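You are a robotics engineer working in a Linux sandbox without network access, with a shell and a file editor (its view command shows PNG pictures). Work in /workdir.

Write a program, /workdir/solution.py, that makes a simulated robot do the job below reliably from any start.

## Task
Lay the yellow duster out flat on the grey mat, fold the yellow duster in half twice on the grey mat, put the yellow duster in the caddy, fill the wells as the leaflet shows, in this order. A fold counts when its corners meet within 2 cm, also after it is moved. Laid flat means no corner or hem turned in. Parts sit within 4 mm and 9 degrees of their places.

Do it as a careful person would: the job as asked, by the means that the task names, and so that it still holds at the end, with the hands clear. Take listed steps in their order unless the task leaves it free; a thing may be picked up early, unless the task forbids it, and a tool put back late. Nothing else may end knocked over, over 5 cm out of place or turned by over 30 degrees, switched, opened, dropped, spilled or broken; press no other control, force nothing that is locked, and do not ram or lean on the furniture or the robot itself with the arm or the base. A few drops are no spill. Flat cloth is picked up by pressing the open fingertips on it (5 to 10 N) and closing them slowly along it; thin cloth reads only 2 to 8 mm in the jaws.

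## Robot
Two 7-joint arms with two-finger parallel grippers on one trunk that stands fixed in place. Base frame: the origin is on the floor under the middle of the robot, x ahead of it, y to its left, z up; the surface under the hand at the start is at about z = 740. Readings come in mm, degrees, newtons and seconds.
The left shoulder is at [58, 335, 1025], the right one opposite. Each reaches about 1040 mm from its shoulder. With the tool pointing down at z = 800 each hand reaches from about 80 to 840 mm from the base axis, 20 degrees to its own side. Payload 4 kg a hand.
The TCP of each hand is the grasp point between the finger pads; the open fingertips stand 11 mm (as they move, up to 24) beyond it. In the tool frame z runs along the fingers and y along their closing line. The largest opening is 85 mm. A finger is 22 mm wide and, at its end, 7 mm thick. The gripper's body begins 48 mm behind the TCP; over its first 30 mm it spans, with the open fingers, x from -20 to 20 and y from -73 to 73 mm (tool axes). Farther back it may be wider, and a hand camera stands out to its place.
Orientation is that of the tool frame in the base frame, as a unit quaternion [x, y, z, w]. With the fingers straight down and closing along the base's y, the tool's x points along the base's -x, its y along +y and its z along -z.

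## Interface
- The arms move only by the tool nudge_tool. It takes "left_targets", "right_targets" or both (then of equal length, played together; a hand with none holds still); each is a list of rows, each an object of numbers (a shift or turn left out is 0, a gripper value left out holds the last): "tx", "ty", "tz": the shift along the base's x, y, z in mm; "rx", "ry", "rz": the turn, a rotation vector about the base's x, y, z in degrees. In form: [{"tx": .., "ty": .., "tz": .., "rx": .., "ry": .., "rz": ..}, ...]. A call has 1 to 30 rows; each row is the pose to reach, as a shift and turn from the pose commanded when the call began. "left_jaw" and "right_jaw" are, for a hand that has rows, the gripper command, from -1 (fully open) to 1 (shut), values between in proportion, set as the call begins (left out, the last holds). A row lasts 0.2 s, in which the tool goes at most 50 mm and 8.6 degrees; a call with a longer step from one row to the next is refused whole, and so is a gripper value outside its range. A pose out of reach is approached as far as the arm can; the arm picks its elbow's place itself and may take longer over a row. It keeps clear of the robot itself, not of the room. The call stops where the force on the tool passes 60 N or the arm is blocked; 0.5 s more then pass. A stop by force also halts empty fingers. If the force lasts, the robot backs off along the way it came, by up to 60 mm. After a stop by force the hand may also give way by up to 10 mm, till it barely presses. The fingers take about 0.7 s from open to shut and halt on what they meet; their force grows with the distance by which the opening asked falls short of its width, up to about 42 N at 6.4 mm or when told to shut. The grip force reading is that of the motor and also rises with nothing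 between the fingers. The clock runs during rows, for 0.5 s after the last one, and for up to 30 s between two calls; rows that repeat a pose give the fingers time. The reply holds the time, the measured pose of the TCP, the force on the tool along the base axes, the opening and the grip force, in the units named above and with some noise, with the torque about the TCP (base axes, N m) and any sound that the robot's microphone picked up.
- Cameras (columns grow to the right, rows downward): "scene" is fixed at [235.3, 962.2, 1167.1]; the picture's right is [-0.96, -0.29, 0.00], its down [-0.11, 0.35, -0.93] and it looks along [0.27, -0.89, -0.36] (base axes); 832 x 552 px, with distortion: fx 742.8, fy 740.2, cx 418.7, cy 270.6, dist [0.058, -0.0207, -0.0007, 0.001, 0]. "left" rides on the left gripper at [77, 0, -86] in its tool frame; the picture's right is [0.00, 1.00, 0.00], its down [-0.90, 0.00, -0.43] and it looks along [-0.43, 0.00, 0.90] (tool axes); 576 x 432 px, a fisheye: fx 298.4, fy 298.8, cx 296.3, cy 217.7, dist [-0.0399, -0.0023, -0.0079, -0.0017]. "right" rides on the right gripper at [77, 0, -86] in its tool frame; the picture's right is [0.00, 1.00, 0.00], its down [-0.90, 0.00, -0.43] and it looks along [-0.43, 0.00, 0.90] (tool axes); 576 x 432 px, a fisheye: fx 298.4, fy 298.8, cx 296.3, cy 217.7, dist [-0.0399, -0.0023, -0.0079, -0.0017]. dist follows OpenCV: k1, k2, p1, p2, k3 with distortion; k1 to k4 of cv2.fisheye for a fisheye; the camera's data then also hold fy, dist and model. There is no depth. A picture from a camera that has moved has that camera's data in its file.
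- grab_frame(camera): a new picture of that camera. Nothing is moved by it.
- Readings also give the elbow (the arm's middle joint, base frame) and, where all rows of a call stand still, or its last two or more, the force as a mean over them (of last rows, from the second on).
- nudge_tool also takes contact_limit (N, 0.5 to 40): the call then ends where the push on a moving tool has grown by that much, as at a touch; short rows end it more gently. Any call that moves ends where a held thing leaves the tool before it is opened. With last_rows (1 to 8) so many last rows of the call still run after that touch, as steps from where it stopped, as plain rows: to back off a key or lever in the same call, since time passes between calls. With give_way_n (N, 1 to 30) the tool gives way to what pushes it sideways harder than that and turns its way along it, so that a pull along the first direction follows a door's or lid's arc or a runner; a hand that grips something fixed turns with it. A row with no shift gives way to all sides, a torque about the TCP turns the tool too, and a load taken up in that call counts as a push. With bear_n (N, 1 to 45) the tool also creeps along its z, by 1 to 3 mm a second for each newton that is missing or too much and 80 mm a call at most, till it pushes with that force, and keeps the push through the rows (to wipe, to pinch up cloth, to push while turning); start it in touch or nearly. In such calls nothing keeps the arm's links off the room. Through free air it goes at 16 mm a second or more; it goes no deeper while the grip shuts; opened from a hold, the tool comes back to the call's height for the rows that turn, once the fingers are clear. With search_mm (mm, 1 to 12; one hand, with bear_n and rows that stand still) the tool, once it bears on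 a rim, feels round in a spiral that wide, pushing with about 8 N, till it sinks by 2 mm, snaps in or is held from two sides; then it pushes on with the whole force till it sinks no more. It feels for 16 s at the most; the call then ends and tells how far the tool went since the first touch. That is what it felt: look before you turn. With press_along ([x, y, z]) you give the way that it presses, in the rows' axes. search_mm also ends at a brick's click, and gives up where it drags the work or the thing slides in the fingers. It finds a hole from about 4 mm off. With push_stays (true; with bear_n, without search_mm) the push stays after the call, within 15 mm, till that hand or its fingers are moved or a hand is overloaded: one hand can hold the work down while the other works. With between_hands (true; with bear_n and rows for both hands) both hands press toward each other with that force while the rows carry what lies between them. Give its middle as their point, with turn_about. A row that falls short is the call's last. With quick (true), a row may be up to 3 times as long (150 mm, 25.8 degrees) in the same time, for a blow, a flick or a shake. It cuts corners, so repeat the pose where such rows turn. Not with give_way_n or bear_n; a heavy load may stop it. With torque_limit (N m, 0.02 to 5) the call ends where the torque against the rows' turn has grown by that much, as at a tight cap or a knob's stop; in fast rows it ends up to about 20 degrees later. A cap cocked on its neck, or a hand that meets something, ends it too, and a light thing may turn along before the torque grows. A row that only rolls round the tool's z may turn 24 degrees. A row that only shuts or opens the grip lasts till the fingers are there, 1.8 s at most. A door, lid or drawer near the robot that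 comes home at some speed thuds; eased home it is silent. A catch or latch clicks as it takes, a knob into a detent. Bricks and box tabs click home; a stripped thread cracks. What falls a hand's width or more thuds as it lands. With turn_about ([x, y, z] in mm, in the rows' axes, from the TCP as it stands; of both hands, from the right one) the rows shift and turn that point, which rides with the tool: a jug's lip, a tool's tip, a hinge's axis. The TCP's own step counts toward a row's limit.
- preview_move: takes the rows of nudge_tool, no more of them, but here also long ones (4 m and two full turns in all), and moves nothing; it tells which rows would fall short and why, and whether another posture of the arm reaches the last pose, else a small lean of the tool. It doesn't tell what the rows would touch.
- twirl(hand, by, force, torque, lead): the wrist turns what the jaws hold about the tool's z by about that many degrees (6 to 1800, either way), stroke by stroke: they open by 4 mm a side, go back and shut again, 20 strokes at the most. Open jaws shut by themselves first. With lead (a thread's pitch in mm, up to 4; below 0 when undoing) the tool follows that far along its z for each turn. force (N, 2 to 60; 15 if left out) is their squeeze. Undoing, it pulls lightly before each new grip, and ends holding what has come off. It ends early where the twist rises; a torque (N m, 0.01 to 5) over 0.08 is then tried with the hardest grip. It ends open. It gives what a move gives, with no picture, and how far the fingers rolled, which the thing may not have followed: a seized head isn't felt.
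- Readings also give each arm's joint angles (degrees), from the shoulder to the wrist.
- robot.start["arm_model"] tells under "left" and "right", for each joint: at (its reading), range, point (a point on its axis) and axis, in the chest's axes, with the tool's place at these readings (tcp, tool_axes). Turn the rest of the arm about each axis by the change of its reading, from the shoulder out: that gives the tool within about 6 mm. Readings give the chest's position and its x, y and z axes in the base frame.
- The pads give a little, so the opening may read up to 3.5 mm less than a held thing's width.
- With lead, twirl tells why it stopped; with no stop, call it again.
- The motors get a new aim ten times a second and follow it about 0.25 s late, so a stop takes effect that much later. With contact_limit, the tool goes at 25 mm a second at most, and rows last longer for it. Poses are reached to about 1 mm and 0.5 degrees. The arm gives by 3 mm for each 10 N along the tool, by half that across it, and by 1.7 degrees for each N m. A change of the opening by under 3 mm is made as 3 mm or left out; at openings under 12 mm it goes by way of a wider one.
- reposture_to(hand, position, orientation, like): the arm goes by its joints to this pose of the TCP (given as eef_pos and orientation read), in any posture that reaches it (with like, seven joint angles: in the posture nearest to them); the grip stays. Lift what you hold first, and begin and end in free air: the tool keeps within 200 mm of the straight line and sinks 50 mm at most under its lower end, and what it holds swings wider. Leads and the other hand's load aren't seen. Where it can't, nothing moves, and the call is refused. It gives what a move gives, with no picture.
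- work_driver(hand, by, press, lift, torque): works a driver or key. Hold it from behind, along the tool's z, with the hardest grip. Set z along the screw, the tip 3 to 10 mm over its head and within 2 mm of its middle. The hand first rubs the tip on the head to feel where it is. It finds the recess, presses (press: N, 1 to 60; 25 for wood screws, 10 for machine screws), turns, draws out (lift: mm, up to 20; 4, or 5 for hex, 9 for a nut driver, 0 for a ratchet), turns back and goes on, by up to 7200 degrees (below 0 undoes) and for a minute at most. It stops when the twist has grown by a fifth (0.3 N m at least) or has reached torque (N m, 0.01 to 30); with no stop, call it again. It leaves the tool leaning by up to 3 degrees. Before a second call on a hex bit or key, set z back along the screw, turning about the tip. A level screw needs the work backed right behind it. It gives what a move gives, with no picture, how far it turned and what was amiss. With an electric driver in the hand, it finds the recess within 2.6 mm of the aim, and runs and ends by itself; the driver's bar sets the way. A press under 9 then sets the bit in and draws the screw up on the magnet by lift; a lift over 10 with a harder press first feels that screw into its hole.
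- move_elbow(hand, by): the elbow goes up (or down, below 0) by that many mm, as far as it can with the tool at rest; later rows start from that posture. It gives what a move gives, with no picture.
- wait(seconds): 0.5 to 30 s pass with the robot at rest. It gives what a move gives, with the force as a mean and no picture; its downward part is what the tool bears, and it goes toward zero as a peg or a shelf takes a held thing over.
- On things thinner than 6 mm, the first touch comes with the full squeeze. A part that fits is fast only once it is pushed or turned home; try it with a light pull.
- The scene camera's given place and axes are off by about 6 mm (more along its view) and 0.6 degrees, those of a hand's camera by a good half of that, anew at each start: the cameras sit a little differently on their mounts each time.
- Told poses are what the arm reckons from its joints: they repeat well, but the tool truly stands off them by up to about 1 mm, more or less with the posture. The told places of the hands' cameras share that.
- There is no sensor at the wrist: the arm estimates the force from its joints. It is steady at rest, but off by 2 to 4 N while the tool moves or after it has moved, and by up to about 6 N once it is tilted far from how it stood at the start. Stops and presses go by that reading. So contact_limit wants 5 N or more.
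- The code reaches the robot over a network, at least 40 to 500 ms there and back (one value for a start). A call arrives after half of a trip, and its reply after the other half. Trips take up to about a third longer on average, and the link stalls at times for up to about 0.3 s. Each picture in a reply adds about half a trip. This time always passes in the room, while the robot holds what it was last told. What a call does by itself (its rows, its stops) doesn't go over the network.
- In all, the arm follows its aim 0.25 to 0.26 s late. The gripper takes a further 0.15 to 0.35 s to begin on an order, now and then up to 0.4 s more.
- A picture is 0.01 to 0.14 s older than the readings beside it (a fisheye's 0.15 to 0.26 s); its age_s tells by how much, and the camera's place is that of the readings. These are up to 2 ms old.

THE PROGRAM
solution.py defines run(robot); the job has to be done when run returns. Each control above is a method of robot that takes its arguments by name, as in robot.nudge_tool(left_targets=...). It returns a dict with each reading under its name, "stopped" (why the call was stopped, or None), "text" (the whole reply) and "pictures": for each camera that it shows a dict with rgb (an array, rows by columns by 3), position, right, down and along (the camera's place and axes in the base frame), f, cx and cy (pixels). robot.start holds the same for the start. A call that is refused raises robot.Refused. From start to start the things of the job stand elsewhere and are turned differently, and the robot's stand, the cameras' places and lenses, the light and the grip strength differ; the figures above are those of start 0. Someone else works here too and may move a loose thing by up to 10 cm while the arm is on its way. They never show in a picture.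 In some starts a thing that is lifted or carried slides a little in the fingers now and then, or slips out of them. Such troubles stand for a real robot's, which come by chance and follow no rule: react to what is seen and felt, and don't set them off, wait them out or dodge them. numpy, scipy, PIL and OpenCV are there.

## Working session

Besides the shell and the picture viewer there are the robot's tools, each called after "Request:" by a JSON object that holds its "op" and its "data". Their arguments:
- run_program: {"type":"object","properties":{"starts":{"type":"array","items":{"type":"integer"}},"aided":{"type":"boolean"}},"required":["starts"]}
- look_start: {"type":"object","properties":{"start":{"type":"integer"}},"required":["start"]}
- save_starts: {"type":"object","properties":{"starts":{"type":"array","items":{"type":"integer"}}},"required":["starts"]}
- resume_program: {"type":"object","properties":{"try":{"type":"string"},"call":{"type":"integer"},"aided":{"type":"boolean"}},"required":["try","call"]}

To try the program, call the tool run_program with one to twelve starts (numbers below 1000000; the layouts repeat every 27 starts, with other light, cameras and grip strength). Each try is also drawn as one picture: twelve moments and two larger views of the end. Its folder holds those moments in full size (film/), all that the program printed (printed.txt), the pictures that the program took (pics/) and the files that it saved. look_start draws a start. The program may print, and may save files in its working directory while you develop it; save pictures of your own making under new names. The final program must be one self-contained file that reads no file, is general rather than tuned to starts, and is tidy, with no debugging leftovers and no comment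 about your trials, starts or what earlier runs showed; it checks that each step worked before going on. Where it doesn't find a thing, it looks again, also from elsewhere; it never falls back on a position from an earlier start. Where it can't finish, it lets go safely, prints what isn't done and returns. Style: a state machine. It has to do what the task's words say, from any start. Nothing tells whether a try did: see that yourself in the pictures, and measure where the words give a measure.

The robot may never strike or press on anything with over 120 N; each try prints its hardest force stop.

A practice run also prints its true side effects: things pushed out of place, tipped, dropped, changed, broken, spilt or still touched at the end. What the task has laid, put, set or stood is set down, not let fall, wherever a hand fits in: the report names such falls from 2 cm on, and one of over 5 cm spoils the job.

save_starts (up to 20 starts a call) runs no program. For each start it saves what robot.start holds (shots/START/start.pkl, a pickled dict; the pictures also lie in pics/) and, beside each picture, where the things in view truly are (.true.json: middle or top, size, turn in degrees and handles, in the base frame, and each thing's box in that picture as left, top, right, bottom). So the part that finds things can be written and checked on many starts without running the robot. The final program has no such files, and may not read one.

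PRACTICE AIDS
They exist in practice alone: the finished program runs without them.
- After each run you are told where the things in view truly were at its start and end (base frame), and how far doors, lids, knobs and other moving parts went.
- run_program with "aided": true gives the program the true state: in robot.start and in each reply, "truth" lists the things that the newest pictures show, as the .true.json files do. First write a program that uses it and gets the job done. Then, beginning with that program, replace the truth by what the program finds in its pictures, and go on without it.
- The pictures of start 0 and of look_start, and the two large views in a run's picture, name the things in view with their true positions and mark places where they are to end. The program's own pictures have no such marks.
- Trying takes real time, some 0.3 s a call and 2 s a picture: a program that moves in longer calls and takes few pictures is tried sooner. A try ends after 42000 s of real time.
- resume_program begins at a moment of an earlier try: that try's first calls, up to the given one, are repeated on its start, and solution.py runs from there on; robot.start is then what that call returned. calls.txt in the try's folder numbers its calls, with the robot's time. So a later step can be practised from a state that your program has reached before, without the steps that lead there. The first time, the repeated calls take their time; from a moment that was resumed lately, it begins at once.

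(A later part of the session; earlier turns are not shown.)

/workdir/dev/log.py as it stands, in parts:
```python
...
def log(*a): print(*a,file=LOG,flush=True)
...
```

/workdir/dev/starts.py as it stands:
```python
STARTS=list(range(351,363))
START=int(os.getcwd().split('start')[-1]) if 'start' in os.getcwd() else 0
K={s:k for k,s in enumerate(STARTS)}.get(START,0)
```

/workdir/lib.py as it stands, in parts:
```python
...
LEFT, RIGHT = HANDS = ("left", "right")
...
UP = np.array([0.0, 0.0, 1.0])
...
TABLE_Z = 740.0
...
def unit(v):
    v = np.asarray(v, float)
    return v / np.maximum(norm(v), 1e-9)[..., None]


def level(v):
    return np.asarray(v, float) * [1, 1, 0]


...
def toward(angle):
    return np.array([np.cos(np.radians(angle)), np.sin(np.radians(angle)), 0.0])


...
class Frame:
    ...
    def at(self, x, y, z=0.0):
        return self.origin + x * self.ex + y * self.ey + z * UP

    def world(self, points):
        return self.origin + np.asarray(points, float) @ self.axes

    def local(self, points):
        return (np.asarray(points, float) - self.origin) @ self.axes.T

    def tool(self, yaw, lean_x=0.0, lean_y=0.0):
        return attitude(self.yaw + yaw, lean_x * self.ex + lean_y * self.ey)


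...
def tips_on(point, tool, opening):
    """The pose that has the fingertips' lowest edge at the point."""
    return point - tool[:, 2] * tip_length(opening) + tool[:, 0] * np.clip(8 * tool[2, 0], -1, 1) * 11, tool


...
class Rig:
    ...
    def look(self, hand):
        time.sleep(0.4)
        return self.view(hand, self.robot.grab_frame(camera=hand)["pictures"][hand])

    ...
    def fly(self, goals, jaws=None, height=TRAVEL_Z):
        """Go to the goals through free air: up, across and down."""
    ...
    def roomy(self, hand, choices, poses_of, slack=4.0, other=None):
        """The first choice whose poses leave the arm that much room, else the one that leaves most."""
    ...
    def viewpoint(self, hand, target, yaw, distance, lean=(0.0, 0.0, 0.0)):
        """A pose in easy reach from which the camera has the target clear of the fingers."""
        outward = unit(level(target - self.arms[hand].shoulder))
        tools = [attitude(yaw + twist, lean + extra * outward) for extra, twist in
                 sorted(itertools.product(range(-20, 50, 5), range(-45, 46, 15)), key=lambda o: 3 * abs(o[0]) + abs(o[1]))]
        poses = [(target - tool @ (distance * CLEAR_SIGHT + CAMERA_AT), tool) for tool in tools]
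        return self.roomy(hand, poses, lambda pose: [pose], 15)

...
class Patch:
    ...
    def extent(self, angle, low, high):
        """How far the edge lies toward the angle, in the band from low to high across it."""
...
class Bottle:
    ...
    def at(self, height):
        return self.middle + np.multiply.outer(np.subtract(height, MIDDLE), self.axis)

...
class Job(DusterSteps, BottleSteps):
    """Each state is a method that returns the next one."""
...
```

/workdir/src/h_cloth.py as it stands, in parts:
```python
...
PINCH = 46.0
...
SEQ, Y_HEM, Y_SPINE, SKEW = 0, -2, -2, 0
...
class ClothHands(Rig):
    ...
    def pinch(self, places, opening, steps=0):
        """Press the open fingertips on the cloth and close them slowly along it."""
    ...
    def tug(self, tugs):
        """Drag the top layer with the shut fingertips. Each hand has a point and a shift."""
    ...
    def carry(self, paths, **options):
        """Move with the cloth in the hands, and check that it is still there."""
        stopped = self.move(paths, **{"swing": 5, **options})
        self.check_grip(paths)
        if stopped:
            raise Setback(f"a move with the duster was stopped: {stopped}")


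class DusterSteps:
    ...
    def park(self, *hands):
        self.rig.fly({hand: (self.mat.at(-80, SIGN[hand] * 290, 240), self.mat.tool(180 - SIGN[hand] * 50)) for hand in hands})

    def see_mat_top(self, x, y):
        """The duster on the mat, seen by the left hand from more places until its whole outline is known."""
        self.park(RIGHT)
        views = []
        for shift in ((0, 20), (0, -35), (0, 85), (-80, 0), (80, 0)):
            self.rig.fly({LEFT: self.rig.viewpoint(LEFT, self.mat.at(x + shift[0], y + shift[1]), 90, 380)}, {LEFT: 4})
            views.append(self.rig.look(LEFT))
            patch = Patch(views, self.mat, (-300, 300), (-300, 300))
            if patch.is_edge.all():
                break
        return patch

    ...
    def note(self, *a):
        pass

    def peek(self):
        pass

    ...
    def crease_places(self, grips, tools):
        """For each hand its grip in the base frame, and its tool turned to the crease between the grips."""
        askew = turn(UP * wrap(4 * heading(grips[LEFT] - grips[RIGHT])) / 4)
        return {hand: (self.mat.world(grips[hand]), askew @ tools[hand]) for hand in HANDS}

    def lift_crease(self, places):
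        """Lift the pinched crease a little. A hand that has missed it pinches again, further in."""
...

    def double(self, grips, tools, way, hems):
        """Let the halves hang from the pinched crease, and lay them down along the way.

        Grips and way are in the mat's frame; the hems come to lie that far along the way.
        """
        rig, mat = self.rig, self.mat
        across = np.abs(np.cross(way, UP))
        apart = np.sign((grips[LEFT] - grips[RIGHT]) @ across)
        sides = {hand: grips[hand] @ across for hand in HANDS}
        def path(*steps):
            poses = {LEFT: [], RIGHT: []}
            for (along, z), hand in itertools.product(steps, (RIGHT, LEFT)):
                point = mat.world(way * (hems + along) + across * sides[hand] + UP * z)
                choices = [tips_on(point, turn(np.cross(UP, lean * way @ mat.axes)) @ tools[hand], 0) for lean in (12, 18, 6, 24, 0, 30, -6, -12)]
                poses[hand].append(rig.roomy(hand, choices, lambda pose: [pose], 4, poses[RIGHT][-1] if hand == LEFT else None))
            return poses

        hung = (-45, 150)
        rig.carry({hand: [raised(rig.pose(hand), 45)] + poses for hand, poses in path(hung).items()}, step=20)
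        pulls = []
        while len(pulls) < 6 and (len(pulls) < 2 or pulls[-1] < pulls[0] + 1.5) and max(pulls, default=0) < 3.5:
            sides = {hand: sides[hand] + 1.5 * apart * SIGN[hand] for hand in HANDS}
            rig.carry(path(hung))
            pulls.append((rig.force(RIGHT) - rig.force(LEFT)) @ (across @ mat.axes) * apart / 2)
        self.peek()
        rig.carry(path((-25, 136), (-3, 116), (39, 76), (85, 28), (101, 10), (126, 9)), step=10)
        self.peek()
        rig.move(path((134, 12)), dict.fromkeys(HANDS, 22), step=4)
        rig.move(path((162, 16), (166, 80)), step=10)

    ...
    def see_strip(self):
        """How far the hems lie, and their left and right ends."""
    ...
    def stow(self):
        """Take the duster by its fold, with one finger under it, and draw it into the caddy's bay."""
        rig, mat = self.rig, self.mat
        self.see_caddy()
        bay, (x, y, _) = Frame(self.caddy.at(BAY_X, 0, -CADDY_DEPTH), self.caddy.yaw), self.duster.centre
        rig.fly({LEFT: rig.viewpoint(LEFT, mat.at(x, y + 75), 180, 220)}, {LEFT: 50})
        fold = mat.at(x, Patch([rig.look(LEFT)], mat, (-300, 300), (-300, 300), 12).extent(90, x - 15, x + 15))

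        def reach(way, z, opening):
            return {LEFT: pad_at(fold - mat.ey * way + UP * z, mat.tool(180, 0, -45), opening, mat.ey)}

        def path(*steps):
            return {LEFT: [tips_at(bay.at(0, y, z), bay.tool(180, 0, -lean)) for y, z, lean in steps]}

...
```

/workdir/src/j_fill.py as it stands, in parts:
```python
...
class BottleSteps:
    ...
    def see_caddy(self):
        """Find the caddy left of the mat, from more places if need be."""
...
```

```bash
cd /workdir; grep -n -A52 "def double" runs/083_start272/solution.py | cut -d- -f2- | cut -c1-200; grep -h "INSET *=\|INSET, " runs/083_start272/solution.py; grep -A14 "def check_strip" runs/083_start272/solution.py; bash tr2.sh 083 fold_twice stow | grep -A9 "^== 2[789][23]"
```

```text
882:    def double(self, grips, tools, way, hems, order=None, opening=PINCH):
        """Pinch both ends of a crease, let the halves hang from it, and lay them down along the way.

        Grips and way are in the mat's frame; the hems come to lie that far along the way.
        """
        rig, mat = self.rig, self.mat
        across = np.abs(np.cross(way, UP))
        crease = grips[LEFT] - grips[RIGHT]
        apart = np.sign(crease @ across)
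        askew = turn(UP * wrap(heading(crease) - heading(across * apart)))
        places = {hand: (mat.world(grips[hand]), askew @ tools[hand]) for hand in HANDS}
        rig.fly({hand: tips_on(point + UP * 50, tool, opening) for hand, (point, tool) in places.items()}, dict.fromkeys(HANDS, opening))
        rig.pinch(places, opening, int(opening / 6.5), order)
        self.peek()
        for attempt in range(3):
            rig.rise(HANDS, 25)
            lost = [hand for hand in HANDS if rig.opening(hand) < 1.0]
            self.note("lost", lost, rig.opening(LEFT), rig.opening(RIGHT))
            if not lost:
                break
            rig.nudge({hand: [{"tz": 0.0 if hand in lost else -22.0}] * 2 for hand in HANDS}, dict.fromkeys(lost, opening))
            again = {hand: (places[hand][0] - 6 * (attempt + 1) * SIGN[hand] * unit(crease) @ mat.axes, places[hand][1]) for hand in lost}
            rig.pinch(again, opening, int(opening / 6.5))
            self.peek()
        sides = {hand: grips[hand] @ across for hand in HANDS}

        def path(*steps):
            poses = {LEFT: [], RIGHT: []}
            for (along, z), hand in itertools.product(steps, (RIGHT, LEFT)):
                point = mat.world(way * (hems + along) + across * sides[hand] + UP * z)
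                choices = [tips_on(point, turn(np.cross(UP, lean * way @ mat.axes)) @ tools[hand], 0) for lean in (12, 18, 6, 24, 0, 30, -6, -12)]
                poses[hand].append(rig.roomy(hand, choices, lambda pose: [pose], 4, poses[RIGHT][-1] if hand == LEFT else None))
            return poses

        hung = (-20 - DRAG, 150)
        rig.carry({hand: [(rig.pose(hand)[0] + UP * 45, rig.pose(hand)[1])] + poses for hand, poses in path(hung).items()}, step=20)
        pulls = []
        while len(pulls) < 6 and (len(pulls) < 2 or pulls[-1] < pulls[0] + 1.5) and max(pulls, default=0) < 3.5:
            sides = {hand: sides[hand] + 1.5 * apart * SIGN[hand] for hand in HANDS}
            rig.carry(path(hung))
            pulls.append((rig.force(RIGHT) - rig.force(LEFT)) @ (across @ mat.axes) * apart / 2)
        self.note("pulls", np.round(pulls, 1))
        self.peek()
        rig.carry(path((-DRAG, 136), (22 - DRAG, 116), (64 - DRAG, 76), (110 - DRAG, 28), (126 - DRAG, 10), (126, 9)), step=10)
        self.peek()
        rig.move(path((134, 12)), dict.fromkeys(HANDS, 22), step=4)
        rig.go(path((162, 16), (166, 80)), step=10)

    def fold_once(self):
        """Fold by the middles of the side edges. The far half comes on top, the hems to the mat's middle."""
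        patch = self.duster
        corners = patch.corners()
        middles = {LEFT: (corners[1] + corners[2]) / 2, RIGHT: (corners[0] + corners[3]) / 2}
DRAG, HEM_LEAN, HEM_INSET, SPINE_INSET, SEQ, STOW = 25, 18, 2, 3, 0, 0
                 RIGHT: np.array([patch.extent(0, y - 20, y + 20) - HEM_INSET, y, 1])}
    def check_strip(self):
        """Go on to the second fold if the halves of the strip cover each other."""
        self.duster = patch = self.see_mat_top(-75, 0)
        hem = patch.extent(0, -100, 100)
        left, right = patch.extent(90, hem - 24, hem - 16), -patch.extent(270, hem - 24, hem - 16)
        self.note("strip", round(left), round(right), [round(patch.extent(0, y - 10, y + 10)) for y in (right + 15, (left + right) / 2, left - 15)],
                  [round(-patch.extent(180, y - 10, y + 10)) for y in (right + 15, (left + right) / 2, left - 15)])
        if self.stretches < 10:
            self.stretches = 10
            by = self.mat.ey * 5 - self.mat.ex * 11
            self.rig.tug({LEFT: (self.mat.at(hem - 65, left - 35, 3), by), RIGHT: (self.mat.at(hem - 65, right + 35, 3), by)})
            return self.check_strip
        return self.fold_twice

    def fold_twice(self):
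== 272 1 11 1
   fold_twice 117
    [-5, -15]-[5, -13]  gaps 15 14 w
   #> grips [-140.    4.    3.] [4. 4. 1.]
    [-5, -10]-[3, -11]  gaps 11 11 w2.0
   #> lost [] 1.5 2.0
   #> pulls [-0.4  0.5  2.3]
    at [-4, -93, 18] -3,-14,-1 -1,14,5 6,9,-4 -2,-9,1 | max 28 top 167 w1.5/2.0
    at [-1, -37, 2] 5,-13,2 -3,28,-2 -1,-6,-1 0,-10,1 | max 41 top 28 w1.5/2.0
   check_packet 149
--
== 273 0 11 0
   fold_twice 118
    [-7, -19]-[9, -14]  gaps 20 16 w
   #> grips [-144.    0.    3.] [-0.  0.  1.]
    [0, -7]-[10, -20]  gaps 7 22 w2.8
   #> lost [] 1.6 2.8
   #> pulls [1.  2.3 4.3]
    at [0, -130, 22] -1,-12,-3 7,18,14 -4,2,-7 -1,-8,-3 | max 34 top 170 w1.6/2.8
    at [-4, -82, 2] 4,-9,2 6,17,-1 -8,-4,-1 -1,-5,1 | max 26 top 30 w1.6/2.8
   check_packet 145
--
== 282 1 11 0
   fold_twice 120
    [-5, -12]-[-6, -4]  gaps 13 7 w
   #> grips [-140.   -3.    3.] [ 4. -3.  1.]
    [5, -1]-[-4, -4]  gaps 5 6 w2.0
   #> lost [] 2.0 2.0
   #> pulls [1.8 2.  2.9 3.1 5.3]
    at [-16, -155, 13] -4,-8,-1 -10,14,-2 2,2,0 12,-9,3 | max 31 top 165 w2.0/1.7
    at [-9, -112, 2] 6,-9,0 -10,9,0 -3,4,0 6,-4,0 | max 24 top 25 w2.0/1.7
   check_packet 158
--
== 293 1 18 1
   fold_twice 113
    [-6, -12]-[-5, -4]  gaps 13 7 w
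   #> grips [-138.   -2.    3.] [ 6. -2.  1.]
    [-1, -3]-[-3, -3]  gaps 3 5 w1.6/2.4
   #> lost [] 1.6 2.4
   #> pulls [2.  2.5 4. ]
    at [-12, -173, 16] -4,-14,0 0,13,0 2,5,0 2,-5,2 | max 27 top 164 w1.6/2.4
    at [-6, -125, 3] 9,-4,1 -4,4,-2 -5,2,-1 1,-2,1 | max 15 top 24 w2.8/2.4
   check_packet 149
```

```bash
cd /workdir; cat > dev/x3.py <<'E'
# experiment: truth-guided strip, variants of the second fold, slanted looks
def TC(self): return self.mat.local(TRUTH['yellow duster']['own_corners'])
def slanted(self,hand,point,angle,lean=30,distance=140):
    way=toward(self.mat.yaw+angle)
    return self.rig.viewpoint(hand,self.mat.world(point),self.mat.yaw+180+angle,distance,-lean*way)
def check_strip(self):
    hem,left,right=self.see_strip(); mat,rig=self.mat,self.rig
    for rnd in range(3):
        rig.fly({LEFT:slanted(self,LEFT,[hem,left,2],45),RIGHT:slanted(self,RIGHT,[hem,right,2],-45)},{LEFT:0,RIGHT:0})
        rig.look(LEFT); rig.look(RIGHT)
        c=TC(self); want={LEFT:np.array([-6,DY,0])-level(c[1]-c[2]),RIGHT:np.array([-6,DY,0])-level(c[0]-c[3])}
        dy=(want[LEFT][1]+want[RIGHT][1])/2
        self.note('want',want[LEFT].round(),want[RIGHT].round())
        if rnd==2 or max(abs(dy),abs(want[LEFT][0]),abs(want[RIGHT][0]))<3.5: break
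        by={h:np.array([want[h][0],dy,0]) for h in HANDS}
        rig.tug({h:(mat.at(hem-65,y,3),(by[h]+1.3*unit(by[h]))@mat.axes) for h,y in ((LEFT,c[1][1]-35),(RIGHT,c[0][1]+35))})
    self.smoothings+=1
    return self.fold_twice
def fold_twice(self):
    hem,left,right=self.see_strip()
    rig,mat,patch=self.rig,self.mat,self.duster
    c=TC(self); y=(c[0,1]+c[1,1])/2
    grips={LEFT:np.array([3-patch.extent(180,y-20,y+20),y+Y_SPINE,3]),RIGHT:np.array([patch.extent(0,y-20,y+20)-2,y+Y_HEM,1])}
    self.note("grips",grips[LEFT].round(1),grips[RIGHT].round(1),round(left),round(right))
    tools={LEFT:mat.tool(0),RIGHT:rig.roomy(RIGHT,[mat.tool(180,-lean) for lean in (16,13,10,7)],lambda tool:[tips_on(mat.world(grips[RIGHT]),tool,PINCH)],8)}
    places=self.crease_places(grips,tools)
    rig.fly({h:tips_on(p+UP*50,t,PINCH) for h,(p,t) in places.items()},dict.fromkeys(HANDS,PINCH))
    self.peek()
    rig.pinch(places,PINCH,7)
    self.peek()
    self.lift_crease(places)
    self.double(grips,tools,np.array([0,1.0,0]),np.clip(-mat.origin[1]-130,-105,-10),LAY)
    return self.check_packet
def check_packet(self):
    self.duster=patch=self.see_mat_top(-75,30); rig=self.rig
    self.note("packet",np.round(patch.size),round(patch.yaw))
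    corner=patch.corner(-45); self.park(LEFT)
    for angle,lean in ((-45,30),(-45,45),(-5,35),(-85,35)):
        rig.fly({RIGHT:slanted(self,RIGHT,corner+[-6,6,2],angle,lean)},{RIGHT:0},TABLE_Z+60); rig.look(RIGHT)
    return self.stow
Job.check_strip,Job.fold_twice,Job.check_packet=map(traced,(check_strip,fold_twice,check_packet))
DY=(0,5)[K%2]; Y_HEM=(2,6)[K//2%2]; Y_SPINE=(-6,0,3)[K//4]
LAY=[(-70,150),(-62,126),(-15,121),(10,110),(45,78),(88,30),(104,10),(126,9)]
log('## var',DY,Y_HEM,Y_SPINE)
Job.find_bottles=lambda self: None
E
python - <<'E'
s=open('/workdir/src/h_cloth.py').read()
s=s.replace("def double(self, grips, tools, way, hems):","def double(self, grips, tools, way, hems, lay=((-45, 150), (-25, 136), (-3, 116), (39, 76), (85, 28), (101, 10), (126, 9))):")
s=s.replace("hung = (-45, 150)","hung = lay[0]").replace("rig.carry(path((-25, 136), (-3, 116), (39, 76), (85, 28), (101, 10), (126, 9)), step=10)","rig.carry(path(*lay[1:]), step=10)")
s=s.replace('''        self.see_caddy()
        bay,''','''        self.park(RIGHT)
        self.see_caddy()
        bay,''')
open('/workdir/src/h_cloth.py','w').write(s)
E
sed -i 's/^STARTS=.*/STARTS=list(range(363,375))/' dev/starts.py; grep -n -A14 "def see_caddy" src/j_fill.py; python build.py dev/log.py dev/starts.py dev/x3.py; python -c "import solution"
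```

```text
21:    def see_caddy(self):
22-        """Find the caddy left of the mat, from more places if need be."""
23-        views, guess = [], self.caddy or Frame(self.mat.at(0, 320), self.mat.yaw)
24-        for yaw, distance in ((110, 330), (250, 330), (180, 420)):
25-            views.append(self.see(guess.origin, yaw, distance))
26-            caddy, score = fit_caddy(views, guesses_round(guess, 140, 30, 4000), self.unfilled())
27-            if score > 0.27:
28-                self.caddy = caddy
29-                return views
30-        raise Setback("the caddy was not found")
31-
32-    def see_wells(self):
33-        """Look at the wells from close above, to place the caddy exactly and to know which bottles sit in them."""
34-        for _ in range(2):
35-            view = self.see(self.caddy.at(100, 0), 90, 210)
```

Request:
{"op": "run_program", "data": {"starts": [363,364,365,366,367,368,369,370,371,372,373,374], "aided": true}}

```text
start 363: the program ran to its end; ended at 347 s after 203 calls; force stops 0; side effects: none; picture: runs/090_start363/film.png
truly, at the start (base frame, mm): yellow duster middle [648.0, -307.0, 741.0], its own corners [[828.0, -436.0, 741.0], [778.0, -138.0, 742.0], [478.0, -182.0, 745.0], [528.0, -480.0, 741.0]], 100% lying open; grey mat top [490.0, -22.0, 744.0], turned -88.0 degrees; caddy top [446.0, 322.0, 746.0], turned -93.0 degrees; caddy middle [495.0, 319.0, 755.0], turned -93.0 degrees; silver paint bottle middle [366.0, 499.0, 783.0], turned -55.0 degrees; gold paint bottle middle [452.0, 579.0, 783.0], turned -13.0 degrees; black paint bottle middle [551.0, 499.0, 783.0], turned -14.0 degrees; white glue bottle middle [679.0, 522.0, 772.0], turned 68.0 degrees; red paint dauber middle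 [583.0, 583.0, 776.0], turned -178.0 degrees; blue paint dauber middle [338.0, 558.0, 776.0], turned 150.0 degrees; green paint dauber middle [390.0, 635.0, 751.0], turned -176.0 degrees; orange paint dauber middle [429.0, 528.0, 776.0], turned -91.0 degrees; bottle board middle [468.0, 527.0, 743.0], turned -87.0 degrees; caddy leaflet middle [807.0, 350.0, 873.0], turned -86.0 degrees; grey mat middle [490.0, -22.0, 742.0], turned -88.0 degrees
truly, at the end (base frame, mm): yellow duster middle [438.0, 328.0, 751.0], its own corners [[490.0, 256.0, 751.0], [516.0, 263.0, 747.0], [516.0, 252.0, 751.0], [494.0, 247.0, 752.0]], 28% lying open; grey mat top [490.0, -22.0, 744.0], turned -88.0 degrees; caddy top [446.0, 322.0, 746.0], turned -93.0 degrees; caddy middle [495.0, 319.0, 755.0], turned -93.0 degrees; silver paint bottle middle [366.0, 499.0, 783.0], turned -55.0 degrees; gold paint bottle middle [452.0, 579.0, 783.0], turned -13.0 degrees; black paint bottle middle [551.0, 499.0, 783.0], turned -14.0 degrees; white glue bottle middle [679.0, 522.0, 772.0], turned 68.0 degrees; red paint dauber middle [583.0, 583.0, 776.0], turned -178.0 degrees; blue paint dauber middle [338.0, 558.0, 776.0], turned 150.0 degrees; green paint dauber middle [390.0, 635.0, 751.0], turned -176.0 degrees; orange paint dauber middle [429.0, 528.0, 776.0], turned -91.0 degrees; bottle board middle [468.0, 527.0, 743.0], turned -87.0 degrees; caddy leaflet middle [807.0, 350.0, 873.0], turned -86.0 degrees; grey mat middle [490.0, -22.0, 742.0], turned -88.0 degrees

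start 364: the program ran to its end; ended at 430 s after 203 calls; force stops 0; side effects: none; picture: runs/090_start364/film.png
truly, at the start (base frame, mm): yellow duster middle [786.0, -355.0, 740.0], its own corners [[957.0, -493.0, 739.0], [924.0, -192.0, 742.0], [622.0, -225.0, 741.0], [667.0, -493.0, 704.0]], 100% lying open; grey mat top [592.0, -7.0, 744.0], turned -94.0 degrees; caddy top [560.0, 335.0, 746.0], turned -90.0 degrees; caddy middle [609.0, 335.0, 755.0], turned -90.0 degrees; silver paint bottle middle [532.0, 494.0, 783.0], turned 15.0 degrees; gold paint bottle middle [662.0, 578.0, 783.0], turned 151.0 degrees; black paint bottle middle [592.0, 584.0, 783.0], turned -35.0 degrees; white glue bottle middle [680.0, 496.0, 792.0], turned -94.0 degrees; red paint dauber middle [523.0, 599.0, 776.0], turned 41.0 degrees; blue paint dauber middle [754.0, 498.0, 751.0], turned 88.0 degrees; green paint dauber middle [609.0, 486.0, 776.0], turned 121.0 degrees; orange paint dauber middle [455.0, 556.0, 776.0], turned -38.0 degrees; grey mat middle [592.0, -7.0, 742.0], turned -94.0 degrees
truly, at the end (base frame, mm): yellow duster middle [565.0, 335.0, 751.0], its own corners [[628.0, 264.0, 753.0], [642.0, 276.0, 747.0], [645.0, 263.0, 750.0], [624.0, 262.0, 752.0]], 28% lying open; grey mat top [592.0, -7.0, 744.0], turned -94.0 degrees; caddy top [560.0, 335.0, 746.0], turned -90.0 degrees; caddy middle [609.0, 335.0, 755.0], turned -90.0 degrees; silver paint bottle middle [532.0, 494.0, 783.0], turned 15.0 degrees; gold paint bottle middle [662.0, 578.0, 783.0], turned 151.0 degrees; black paint bottle middle [592.0, 584.0, 783.0], turned -35.0 degrees; white glue bottle middle [680.0, 496.0, 792.0], turned -94.0 degrees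; red paint dauber middle [523.0, 599.0, 776.0], turned 41.0 degrees; blue paint dauber middle [754.0, 498.0, 751.0], turned 88.0 degrees; green paint dauber middle [609.0, 486.0, 776.0], turned 121.0 degrees; orange paint dauber middle [455.0, 556.0, 776.0], turned -38.0 degrees; bottle board middle [577.0, 536.0, 743.0], turned -94.0 degrees; grey mat middle [592.0, -7.0, 742.0], turned -94.0 degrees; caddy leaflet middle [924.0, 304.0, 873.0], turned -92.0 degrees

start 365: the program ran to its end; ended at 346 s after 195 calls; force stops 0; side effects: none; picture: runs/090_start365/film.png
truly, at the start (base frame, mm): yellow duster middle [827.0, -426.0, 741.0], its own corners [[1011.0, -545.0, 741.0], [949.0, -252.0, 742.0], [651.0, -309.0, 741.0], [714.0, -597.0, 732.0]], 100% lying open; grey mat top [641.0, -110.0, 744.0], turned -87.0 degrees; caddy top [577.0, 206.0, 746.0], turned -90.0 degrees; caddy middle [626.0, 206.0, 755.0], turned -90.0 degrees; silver paint bottle middle [556.0, 329.0, 773.0], turned 21.0 degrees; gold paint bottle middle [720.0, 382.0, 783.0], turned -38.0 degrees; black paint bottle middle [487.0, 478.0, 783.0], turned 78.0 degrees; white glue bottle middle [847.0, 419.0, 757.0], turned 83.0 degrees; red paint dauber middle [684.0, 515.0, 751.0], turned 179.0 degrees; blue paint dauber middle [531.0, 432.0, 776.0], turned -104.0 degrees; green paint dauber middle [641.0, 515.0, 751.0], turned 1.0 degrees; orange paint dauber middle [612.0, 366.0, 776.0], turned -115.0 degrees; bottle board middle [630.0, 420.0, 743.0], turned -90.0 degrees; grey mat middle [641.0, -110.0, 742.0], turned -87.0 degrees
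truly, at the end (base frame, mm): yellow duster middle [568.0, 209.0, 751.0], its own corners [[621.0, 130.0, 751.0], [640.0, 137.0, 747.0], [643.0, 130.0, 750.0], [624.0, 134.0, 751.0]], 26% lying open; grey mat top [641.0, -110.0, 744.0], turned -87.0 degrees; caddy top [577.0, 206.0, 746.0], turned -90.0 degrees; caddy middle [626.0, 206.0, 755.0], turned -90.0 degrees; silver paint bottle middle [556.0, 329.0, 774.0], turned 21.0 degrees; gold paint bottle middle [720.0, 382.0, 783.0], turned -38.0 degrees; black paint bottle middle [487.0, 478.0, 783.0], turned 78.0 degrees; white glue bottle middle [847.0, 419.0, 757.0], turned 83.0 degrees; red paint dauber middle [684.0, 515.0, 751.0], turned 179.0 degrees; blue paint dauber middle [531.0, 432.0, 776.0], turned -104.0 degrees; green paint dauber middle [641.0, 515.0, 751.0], turned 1.0 degrees; orange paint dauber middle [612.0, 366.0, 776.0], turned -115.0 degrees; bottle board middle [630.0, 420.0, 743.0], turned -90.0 degrees; grey mat middle [641.0, -110.0, 742.0], turned -87.0 degrees; caddy leaflet middle [976.0, 243.0, 873.0], turned -97.0 degrees

start 366: the program ran to its end; ended at 385 s after 196 calls; force stops 0; side effects: none; picture: runs/090_start366/film.png
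truly, at the start (base frame, mm): yellow duster middle [539.0, -368.0, 741.0], its own corners [[748.0, -438.0, 741.0], [611.0, -168.0, 745.0], [339.0, -302.0, 741.0], [476.0, -543.0, 709.0]], 100% lying open; grey mat top [432.0, -71.0, 744.0], turned -90.0 degrees; caddy top [392.0, 263.0, 746.0], turned -91.0 degrees; caddy middle [441.0, 262.0, 755.0], turned -91.0 degrees; silver paint bottle middle [409.0, 580.0, 755.0], turned -2.0 degrees; gold paint bottle middle [552.0, 576.0, 755.0], turned -5.0 degrees; black paint bottle middle [471.0, 589.0, 755.0], turned 178.0 degrees; white glue bottle middle [524.0, 471.0, 792.0], turned -59.0 degrees; red paint dauber middle [610.0, 406.0, 751.0], turned 89.0 degrees; blue paint dauber middle [447.0, 476.0, 776.0], turned -124.0 degrees; green paint dauber middle [341.0, 441.0, 776.0], turned 83.0 degrees; orange paint dauber middle [302.0, 582.0, 751.0], turned -178.0 degrees; bottle board middle [430.0, 470.0, 743.0], turned -90.0 degrees; grey mat middle [432.0, -71.0, 742.0], turned -90.0 degrees; caddy leaflet middle [761.0, 240.0, 873.0], turned -87.0 degrees
truly, at the end (base frame, mm): yellow duster middle [393.0, 267.0, 752.0], its own corners [[466.0, 213.0, 750.0], [436.0, 180.0, 747.0], [467.0, 187.0, 749.0], [456.0, 195.0, 762.0]], 28% lying open; grey mat top [432.0, -72.0, 744.0], turned -90.0 degrees; caddy top [392.0, 263.0, 746.0], turned -91.0 degrees; caddy middle [441.0, 262.0, 755.0], turned -91.0 degrees; silver paint bottle middle [409.0, 580.0, 755.0], turned -2.0 degrees; gold paint bottle middle [552.0, 576.0, 755.0], turned -5.0 degrees; black paint bottle middle [471.0, 589.0, 755.0], turned 178.0 degrees; white glue bottle middle [524.0, 471.0, 792.0], turned -59.0 degrees; red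 paint dauber middle [610.0, 406.0, 751.0], turned 89.0 degrees; blue paint dauber middle [447.0, 476.0, 776.0], turned -124.0 degrees; green paint dauber middle [341.0, 441.0, 776.0], turned 83.0 degrees; orange paint dauber middle [302.0, 582.0, 751.0], turned -178.0 degrees; bottle board middle [430.0, 470.0, 743.0], turned -90.0 degrees; grey mat middle [432.0, -72.0, 742.0], turned -90.0 degrees; caddy leaflet middle [761.0, 240.0, 873.0], turned -87.0 degrees

start 367: the program ran to its end; ended at 349 s after 203 calls; force stops 0; side effects: none; picture: runs/090_start367/film.png
truly, at the start (base frame, mm): yellow duster middle [748.0, -341.0, 741.0], its own corners [[927.0, -468.0, 741.0], [874.0, -170.0, 742.0], [576.0, -224.0, 741.0], [636.0, -499.0, 765.0]], 100% lying open; grey mat top [533.0, -19.0, 744.0], turned -92.0 degrees; caddy top [503.0, 311.0, 746.0], turned -91.0 degrees; caddy middle [552.0, 310.0, 755.0], turned -91.0 degrees; silver paint bottle middle [565.0, 488.0, 783.0], turned -90.0 degrees; gold paint bottle middle [420.0, 543.0, 783.0], turned -97.0 degrees; black paint bottle middle [724.0, 488.0, 755.0], turned -90.0 degrees; white glue bottle middle [438.0, 489.0, 792.0], turned -126.0 degrees; red paint dauber middle [587.0, 552.0, 776.0], turned -175.0 degrees; blue paint dauber middle [709.0, 578.0, 751.0], turned 90.0 degrees; green paint dauber middle [372.0, 499.0, 770.0], turned 180.0 degrees; orange paint dauber middle [508.0, 615.0, 751.0], turned 179.0 degrees; grey mat middle [533.0, -19.0, 742.0], turned -92.0 degrees; bottle board middle [530.0, 520.0, 743.0], turned -90.0 degrees
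truly, at the end (base frame, mm): yellow duster middle [502.0, 313.0, 750.0], its own corners [[578.0, 254.0, 752.0], [578.0, 261.0, 747.0], [588.0, 250.0, 749.0], [581.0, 248.0, 752.0]], 28% lying open; grey mat top [533.0, -19.0, 744.0], turned -92.0 degrees; caddy top [503.0, 311.0, 746.0], turned -91.0 degrees; caddy middle [552.0, 310.0, 755.0], turned -91.0 degrees; silver paint bottle middle [565.0, 488.0, 783.0], turned -90.0 degrees; gold paint bottle middle [420.0, 543.0, 783.0], turned -97.0 degrees; black paint bottle middle [724.0, 488.0, 755.0], turned -90.0 degrees; white glue bottle middle [438.0, 489.0, 792.0], turned -126.0 degrees; red paint dauber middle [587.0, 552.0, 776.0], turned -175.0 degrees; blue paint dauber middle [709.0, 578.0, 751.0], turned 90.0 degrees; green paint dauber middle [372.0, 499.0, 770.0], turned 180.0 degrees; orange paint dauber middle [508.0, 615.0, 751.0], turned 179.0 degrees; bottle board middle [530.0, 520.0, 743.0], turned -90.0 degrees; grey mat middle [533.0, -19.0, 742.0], turned -92.0 degrees; caddy leaflet middle [873.0, 272.0, 873.0], turned -79.0 degrees

start 368: the program ran to its end; ended at 353 s after 202 calls; force stops 0; side effects: none; picture: runs/090_start368/film.png
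truly, at the start (base frame, mm): yellow duster middle [662.0, -500.0, 741.0], its own corners [[869.0, -579.0, 741.0], [741.0, -304.0, 742.0], [465.0, -428.0, 741.0], [604.0, -600.0, 746.0]], 100% lying open; grey mat top [495.0, -170.0, 744.0], turned -88.0 degrees; caddy top [431.0, 170.0, 746.0], turned -90.0 degrees; caddy middle [480.0, 170.0, 755.0], turned -90.0 degrees; silver paint bottle middle [516.0, 360.0, 783.0], turned -82.0 degrees; gold paint bottle middle [576.0, 432.0, 783.0], turned -82.0 degrees; black paint bottle middle [488.0, 415.0, 783.0], turned 65.0 degrees; white glue bottle middle [672.0, 373.0, 757.0], turned -59.0 degrees; red paint dauber middle [415.0, 364.0, 776.0], turned -47.0 degrees; blue paint dauber middle [368.0, 405.0, 776.0], turned -82.0 degrees; green paint dauber middle [338.0, 359.0, 776.0], turned -118.0 degrees; orange paint dauber middle [382.0, 318.0, 776.0], turned -78.0 degrees; grey mat middle [495.0, -170.0, 742.0], turned -88.0 degrees; bottle board middle [477.0, 387.0, 743.0], turned -82.0 degrees
truly, at the end (base frame, mm): yellow duster middle [421.0, 177.0, 750.0], its own corners [[509.0, 112.0, 747.0], [483.0, 112.0, 747.0], [477.0, 96.0, 749.0], [491.0, 99.0, 750.0]], 28% lying open; grey mat top [496.0, -171.0, 744.0], turned -88.0 degrees; caddy top [431.0, 170.0, 746.0], turned -90.0 degrees; caddy middle [480.0, 170.0, 755.0], turned -90.0 degrees; silver paint bottle middle [516.0, 360.0, 783.0], turned -82.0 degrees; gold paint bottle middle [576.0, 432.0, 783.0], turned -82.0 degrees; black paint bottle middle [488.0, 415.0, 783.0], turned 65.0 degrees; white glue bottle middle [672.0, 373.0, 757.0], turned -59.0 degrees; red paint dauber middle [415.0, 364.0, 776.0], turned -47.0 degrees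; blue paint dauber middle [368.0, 405.0, 776.0], turned -82.0 degrees; green paint dauber middle [338.0, 359.0, 776.0], turned -118.0 degrees; orange paint dauber middle [382.0, 318.0, 776.0], turned -78.0 degrees; bottle board middle [477.0, 387.0, 743.0], turned -82.0 degrees; grey mat middle [496.0, -171.0, 742.0], turned -88.0 degrees; caddy leaflet middle [803.0, 181.0, 873.0], turned -88.0 degrees

start 369: the program ran to its end; ended at 397 s after 203 calls; force stops 0; side effects: none; picture: runs/090_start369/film.png
truly, at the start (base frame, mm): yellow duster middle [758.0, -410.0, 741.0], its own corners [[964.0, -493.0, 741.0], [844.0, -215.0, 742.0], [563.0, -330.0, 741.0], [687.0, -599.0, 760.0]], 100% lying open; grey mat top [533.0, -101.0, 744.0], turned -90.0 degrees; caddy top [504.0, 211.0, 746.0], turned -87.0 degrees; caddy middle [553.0, 214.0, 755.0], turned -87.0 degrees; silver paint bottle middle [551.0, 393.0, 783.0], turned -1.0 degrees; gold paint bottle middle [638.0, 469.0, 783.0], turned 7.0 degrees; black paint bottle middle [491.0, 468.0, 783.0], turned 94.0 degrees; white glue bottle middle [620.0, 376.0, 792.0], turned -90.0 degrees; red paint dauber middle [536.0, 446.0, 776.0], turned -110.0 degrees; blue paint dauber middle [432.0, 436.0, 776.0], turned -72.0 degrees; green paint dauber middle [698.0, 368.0, 751.0], turned 93.0 degrees; orange paint dauber middle [379.0, 495.0, 770.0], turned -16.0 degrees; grey mat middle [533.0, -101.0, 742.0], turned -90.0 degrees; bottle board middle [515.0, 409.0, 743.0], turned -90.0 degrees
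truly, at the end (base frame, mm): yellow duster middle [502.0, 214.0, 753.0], its own corners [[574.0, 150.0, 751.0], [573.0, 163.0, 747.0], [597.0, 164.0, 751.0], [570.0, 148.0, 748.0]], 26% lying open; grey mat top [533.0, -102.0, 744.0], turned -90.0 degrees; caddy top [504.0, 211.0, 746.0], turned -87.0 degrees; caddy middle [553.0, 214.0, 755.0], turned -87.0 degrees; silver paint bottle middle [551.0, 393.0, 783.0], turned -1.0 degrees; gold paint bottle middle [638.0, 469.0, 783.0], turned 7.0 degrees; black paint bottle middle [491.0, 468.0, 783.0], turned 94.0 degrees; white glue bottle middle [620.0, 376.0, 792.0], turned -90.0 degrees; red paint dauber middle [536.0, 446.0, 776.0], turned -110.0 degrees; blue paint dauber middle [432.0, 436.0, 776.0], turned -72.0 degrees; green paint dauber middle [698.0, 368.0, 751.0], turned 93.0 degrees; orange paint dauber middle [379.0, 495.0, 770.0], turned -16.0 degrees; bottle board middle [515.0, 409.0, 743.0], turned -90.0 degrees; caddy leaflet middle [854.0, 270.0, 873.0], turned -92.0 degrees; grey mat middle [533.0, -102.0, 742.0], turned -90.0 degrees

start 370: the program ran to its end; ended at 370 s after 201 calls; force stops 0; side effects: none; picture: runs/090_start370/film.png
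truly, at the start (base frame, mm): yellow duster middle [697.0, -361.0, 740.0], its own corners [[893.0, -461.0, 741.0], [796.0, -174.0, 742.0], [508.0, -271.0, 741.0], [620.0, -462.0, 753.0]], 99% lying open; grey mat top [545.0, -10.0, 744.0], turned -91.0 degrees; caddy top [478.0, 308.0, 746.0], turned -91.0 degrees; caddy middle [527.0, 307.0, 755.0], turned -91.0 degrees; silver paint bottle middle [575.0, 460.0, 783.0], turned -141.0 degrees; gold paint bottle middle [688.0, 628.0, 755.0], turned -18.0 degrees; black paint bottle middle [490.0, 525.0, 783.0], turned 73.0 degrees; white glue bottle middle [737.0, 480.0, 757.0], turned 93.0 degrees; red paint dauber middle [538.0, 433.0, 751.0], turned 64.0 degrees; blue paint dauber middle [425.0, 527.0, 776.0], turned -22.0 degrees; green paint dauber middle [632.0, 546.0, 776.0], turned -180.0 degrees; orange paint dauber middle [345.0, 501.0, 751.0], turned -89.0 degrees; bottle board middle [530.0, 520.0, 743.0], turned -90.0 degrees; grey mat middle [545.0, -10.0, 742.0], turned -91.0 degrees; caddy leaflet middle [866.0, 366.0, 873.0], turned -96.0 degrees
truly, at the end (base frame, mm): yellow duster middle [474.0, 318.0, 750.0], its own corners [[546.0, 244.0, 752.0], [536.0, 253.0, 747.0], [548.0, 247.0, 748.0], [547.0, 244.0, 751.0]], 27% lying open; grey mat top [545.0, -10.0, 744.0], turned -91.0 degrees; caddy top [478.0, 308.0, 746.0], turned -91.0 degrees; caddy middle [527.0, 307.0, 755.0], turned -91.0 degrees; silver paint bottle middle [575.0, 460.0, 783.0], turned -141.0 degrees; gold paint bottle middle [688.0, 628.0, 755.0], turned -18.0 degrees; black paint bottle middle [490.0, 525.0, 783.0], turned 73.0 degrees; white glue bottle middle [737.0, 480.0, 757.0], turned 93.0 degrees; red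 paint dauber middle [538.0, 433.0, 751.0], turned 64.0 degrees; blue paint dauber middle [425.0, 527.0, 776.0], turned -22.0 degrees; green paint dauber middle [632.0, 546.0, 776.0], turned -180.0 degrees; orange paint dauber middle [345.0, 501.0, 751.0], turned -89.0 degrees; bottle board middle [530.0, 520.0, 743.0], turned -90.0 degrees; grey mat middle [545.0, -10.0, 742.0], turned -91.0 degrees; caddy leaflet middle [866.0, 366.0, 873.0], turned -96.0 degrees

start 371: the program ran to its end; ended at 390 s after 193 calls; force stops 0; side effects: none; picture: runs/090_start371/film.png
truly, at the start (base frame, mm): yellow duster middle [712.0, -327.0, 741.0], its own corners [[923.0, -394.0, 741.0], [782.0, -126.0, 742.0], [512.0, -264.0, 741.0], [663.0, -499.0, 749.0]], 100% lying open; grey mat top [543.0, 10.0, 744.0], turned -92.0 degrees; caddy top [481.0, 320.0, 746.0], turned -90.0 degrees; caddy middle [530.0, 320.0, 755.0], turned -90.0 degrees; silver paint bottle middle [534.0, 457.0, 783.0], turned 176.0 degrees; gold paint bottle middle [417.0, 489.0, 783.0], turned 33.0 degrees; black paint bottle middle [659.0, 534.0, 783.0], turned -179.0 degrees; white glue bottle middle [492.0, 560.0, 792.0], turned 50.0 degrees; red paint dauber middle [406.0, 540.0, 776.0], turned 17.0 degrees; blue paint dauber middle [545.0, 505.0, 776.0], turned -3.0 degrees; green paint dauber middle [491.0, 435.0, 772.0], turned 12.0 degrees; orange paint dauber middle [651.0, 580.0, 776.0], turned 179.0 degrees; bottle board middle [523.0, 515.0, 743.0], turned -90.0 degrees; grey mat middle [543.0, 10.0, 742.0], turned -92.0 degrees; caddy leaflet middle [873.0, 274.0, 873.0], turned -96.0 degrees
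truly, at the end (base frame, mm): yellow duster middle [479.0, 327.0, 749.0], its own corners [[563.0, 256.0, 750.0], [549.0, 259.0, 747.0], [543.0, 257.0, 749.0], [553.0, 257.0, 750.0]], 28% lying open; grey mat top [543.0, 8.0, 744.0], turned -91.0 degrees; caddy top [481.0, 320.0, 746.0], turned -90.0 degrees; caddy middle [530.0, 320.0, 755.0], turned -90.0 degrees; silver paint bottle middle [534.0, 457.0, 783.0], turned 176.0 degrees; gold paint bottle middle [417.0, 489.0, 783.0], turned 33.0 degrees; black paint bottle middle [659.0, 534.0, 783.0], turned -179.0 degrees; white glue bottle middle [492.0, 560.0, 792.0], turned 50.0 degrees; red paint dauber middle [406.0, 540.0, 776.0], turned 17.0 degrees; blue paint dauber middle [545.0, 506.0, 776.0], turned -3.0 degrees; green paint dauber middle [491.0, 435.0, 772.0], turned 14.0 degrees; orange paint dauber middle [651.0, 580.0, 776.0], turned 179.0 degrees; bottle board middle [523.0, 515.0, 743.0], turned -90.0 degrees; grey mat middle [543.0, 8.0, 742.0], turned -91.0 degrees; caddy leaflet middle [873.0, 274.0, 873.0], turned -96.0 degrees

start 372: the program ran to its end; ended at 404 s after 204 calls; force stops 0; side effects: none; picture: runs/090_start372/film.png
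truly, at the start (base frame, mm): yellow duster middle [807.0, -435.0, 741.0], its own corners [[990.0, -553.0, 741.0], [924.0, -257.0, 742.0], [629.0, -328.0, 741.0], [709.0, -598.0, 719.0]], 100% lying open; grey mat top [588.0, -125.0, 744.0], turned -89.0 degrees; caddy top [518.0, 210.0, 746.0], turned -88.0 degrees; caddy middle [567.0, 211.0, 755.0], turned -88.0 degrees; silver paint bottle middle [618.0, 361.0, 783.0], turned -133.0 degrees; gold paint bottle middle [736.0, 431.0, 777.0], turned 92.0 degrees; black paint bottle middle [607.0, 417.0, 783.0], turned -161.0 degrees; white glue bottle middle [710.0, 378.0, 792.0], turned -159.0 degrees; red paint dauber middle [569.0, 523.0, 751.0], turned 3.0 degrees; blue paint dauber middle [564.0, 462.0, 776.0], turned -2.0 degrees; green paint dauber middle [445.0, 383.0, 776.0], turned 34.0 degrees; orange paint dauber middle [490.0, 330.0, 768.0], turned -102.0 degrees; grey mat middle [588.0, -125.0, 742.0], turned -89.0 degrees; bottle board middle [568.0, 420.0, 743.0], turned -90.0 degrees
truly, at the end (base frame, mm): yellow duster middle [517.0, 213.0, 750.0], its own corners [[602.0, 149.0, 748.0], [583.0, 154.0, 747.0], [587.0, 140.0, 748.0], [593.0, 143.0, 750.0]], 27% lying open; grey mat top [588.0, -125.0, 744.0], turned -89.0 degrees; caddy top [518.0, 210.0, 746.0], turned -88.0 degrees; caddy middle [567.0, 211.0, 755.0], turned -88.0 degrees; silver paint bottle middle [618.0, 361.0, 783.0], turned -133.0 degrees; gold paint bottle middle [736.0, 431.0, 777.0], turned 92.0 degrees; black paint bottle middle [607.0, 417.0, 783.0], turned -161.0 degrees; white glue bottle middle [710.0, 378.0, 792.0], turned -159.0 degrees; red paint dauber middle [569.0, 523.0, 751.0], turned 3.0 degrees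; blue paint dauber middle [564.0, 462.0, 776.0], turned -2.0 degrees; green paint dauber middle [445.0, 383.0, 776.0], turned 34.0 degrees; orange paint dauber middle [490.0, 330.0, 768.0], turned -102.0 degrees; bottle board middle [568.0, 420.0, 743.0], turned -90.0 degrees; grey mat middle [588.0, -125.0, 742.0], turned -89.0 degrees; caddy leaflet middle [917.0, 253.0, 873.0], turned -97.0 degrees

start 373: the program ran to its end; ended at 386 s after 198 calls; force stops 0; side effects: none; picture: runs/090_start373/film.png
truly, at the start (base frame, mm): yellow duster middle [771.0, -455.0, 740.0], its own corners [[966.0, -560.0, 741.0], [877.0, -271.0, 742.0], [585.0, -356.0, 741.0], [685.0, -599.0, 763.0]], 100% lying open; grey mat top [595.0, -124.0, 744.0], turned -86.0 degrees; caddy top [528.0, 214.0, 746.0], turned -88.0 degrees; caddy middle [577.0, 216.0, 755.0], turned -88.0 degrees; silver paint bottle middle [631.0, 457.0, 783.0], turned 150.0 degrees; gold paint bottle middle [711.0, 435.0, 783.0], turned -167.0 degrees; black paint bottle middle [493.0, 527.0, 755.0], turned 178.0 degrees; white glue bottle middle [606.0, 376.0, 792.0], turned 28.0 degrees; red paint dauber middle [495.0, 362.0, 776.0], turned 30.0 degrees; blue paint dauber middle [698.0, 525.0, 751.0], turned 178.0 degrees; green paint dauber middle [453.0, 441.0, 776.0], turned 150.0 degrees; orange paint dauber middle [720.0, 377.0, 776.0], turned -115.0 degrees; grey mat middle [595.0, -124.0, 742.0], turned -86.0 degrees; bottle board middle [587.0, 419.0, 743.0], turned -88.0 degrees
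truly, at the end (base frame, mm): yellow duster middle [525.0, 230.0, 752.0], its own corners [[589.0, 150.0, 750.0], [564.0, 154.0, 747.0], [576.0, 149.0, 749.0], [600.0, 154.0, 750.0]], 27% lying open; grey mat top [595.0, -124.0, 744.0], turned -86.0 degrees; caddy top [528.0, 214.0, 746.0], turned -88.0 degrees; caddy middle [577.0, 216.0, 755.0], turned -88.0 degrees; silver paint bottle middle [631.0, 457.0, 783.0], turned 150.0 degrees; gold paint bottle middle [711.0, 435.0, 783.0], turned -167.0 degrees; black paint bottle middle [493.0, 527.0, 755.0], turned 178.0 degrees; white glue bottle middle [606.0, 376.0, 792.0], turned 28.0 degrees; red paint dauber middle [495.0, 362.0, 776.0], turned 30.0 degrees; blue paint dauber middle [698.0, 525.0, 751.0], turned 178.0 degrees; green paint dauber middle [453.0, 441.0, 776.0], turned 150.0 degrees; orange paint dauber middle [720.0, 377.0, 776.0], turned -115.0 degrees; bottle board middle [587.0, 419.0, 743.0], turned -88.0 degrees; grey mat middle [595.0, -124.0, 742.0], turned -86.0 degrees; caddy leaflet middle [917.0, 268.0, 873.0], turned -95.0 degrees

start 374: the program ran to its end; ended at 356 s after 198 calls; force stops 0; side effects: none; picture: runs/090_start374/film.png
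truly, at the start (base frame, mm): yellow duster middle [632.0, -336.0, 740.0], its own corners [[802.0, -477.0, 741.0], [772.0, -176.0, 742.0], [470.0, -201.0, 741.0], [502.0, -496.0, 728.0]], 100% lying open; grey mat top [445.0, 0.0, 744.0], turned -89.0 degrees; caddy top [368.0, 320.0, 746.0], turned -94.0 degrees; caddy middle [416.0, 316.0, 755.0], turned -94.0 degrees; silver paint bottle middle [545.0, 493.0, 783.0], turned 55.0 degrees; gold paint bottle middle [581.0, 569.0, 783.0], turned 25.0 degrees; black paint bottle middle [492.0, 583.0, 783.0], turned 63.0 degrees; white glue bottle middle [336.0, 591.0, 792.0], turned -34.0 degrees; red paint dauber middle [499.0, 515.0, 776.0], turned -180.0 degrees; blue paint dauber middle [430.0, 621.0, 751.0], turned 176.0 degrees; green paint dauber middle [398.0, 551.0, 776.0], turned 179.0 degrees; orange paint dauber middle [272.0, 530.0, 770.0], turned -174.0 degrees; grey mat middle [445.0, 0.0, 742.0], turned -89.0 degrees; bottle board middle [439.0, 525.0, 743.0], turned -95.0 degrees; caddy leaflet middle [766.0, 309.0, 873.0], turned -94.0 degrees
truly, at the end (base frame, mm): yellow duster middle [360.0, 310.0, 753.0], its own corners [[462.0, 253.0, 760.0], [455.0, 255.0, 747.0], [375.0, 217.0, 774.0], [316.0, 208.0, 784.0]], 33% lying open; grey mat top [445.0, 0.0, 744.0], turned -89.0 degrees; caddy top [368.0, 320.0, 746.0], turned -94.0 degrees; caddy middle [416.0, 316.0, 755.0], turned -94.0 degrees; silver paint bottle middle [545.0, 493.0, 783.0], turned 55.0 degrees; gold paint bottle middle [581.0, 569.0, 783.0], turned 25.0 degrees; black paint bottle middle [492.0, 583.0, 783.0], turned 63.0 degrees; white glue bottle middle [336.0, 591.0, 792.0], turned -34.0 degrees; red paint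 dauber middle [499.0, 515.0, 776.0], turned -180.0 degrees; blue paint dauber middle [430.0, 621.0, 751.0], turned 176.0 degrees; green paint dauber middle [398.0, 551.0, 776.0], turned 179.0 degrees; orange paint dauber middle [272.0, 530.0, 770.0], turned -174.0 degrees; bottle board middle [439.0, 525.0, 743.0], turned -95.0 degrees; grey mat middle [445.0, 0.0, 742.0], turned -89.0 degrees; caddy leaflet middle [766.0, 309.0, 873.0], turned -94.0 degrees
```

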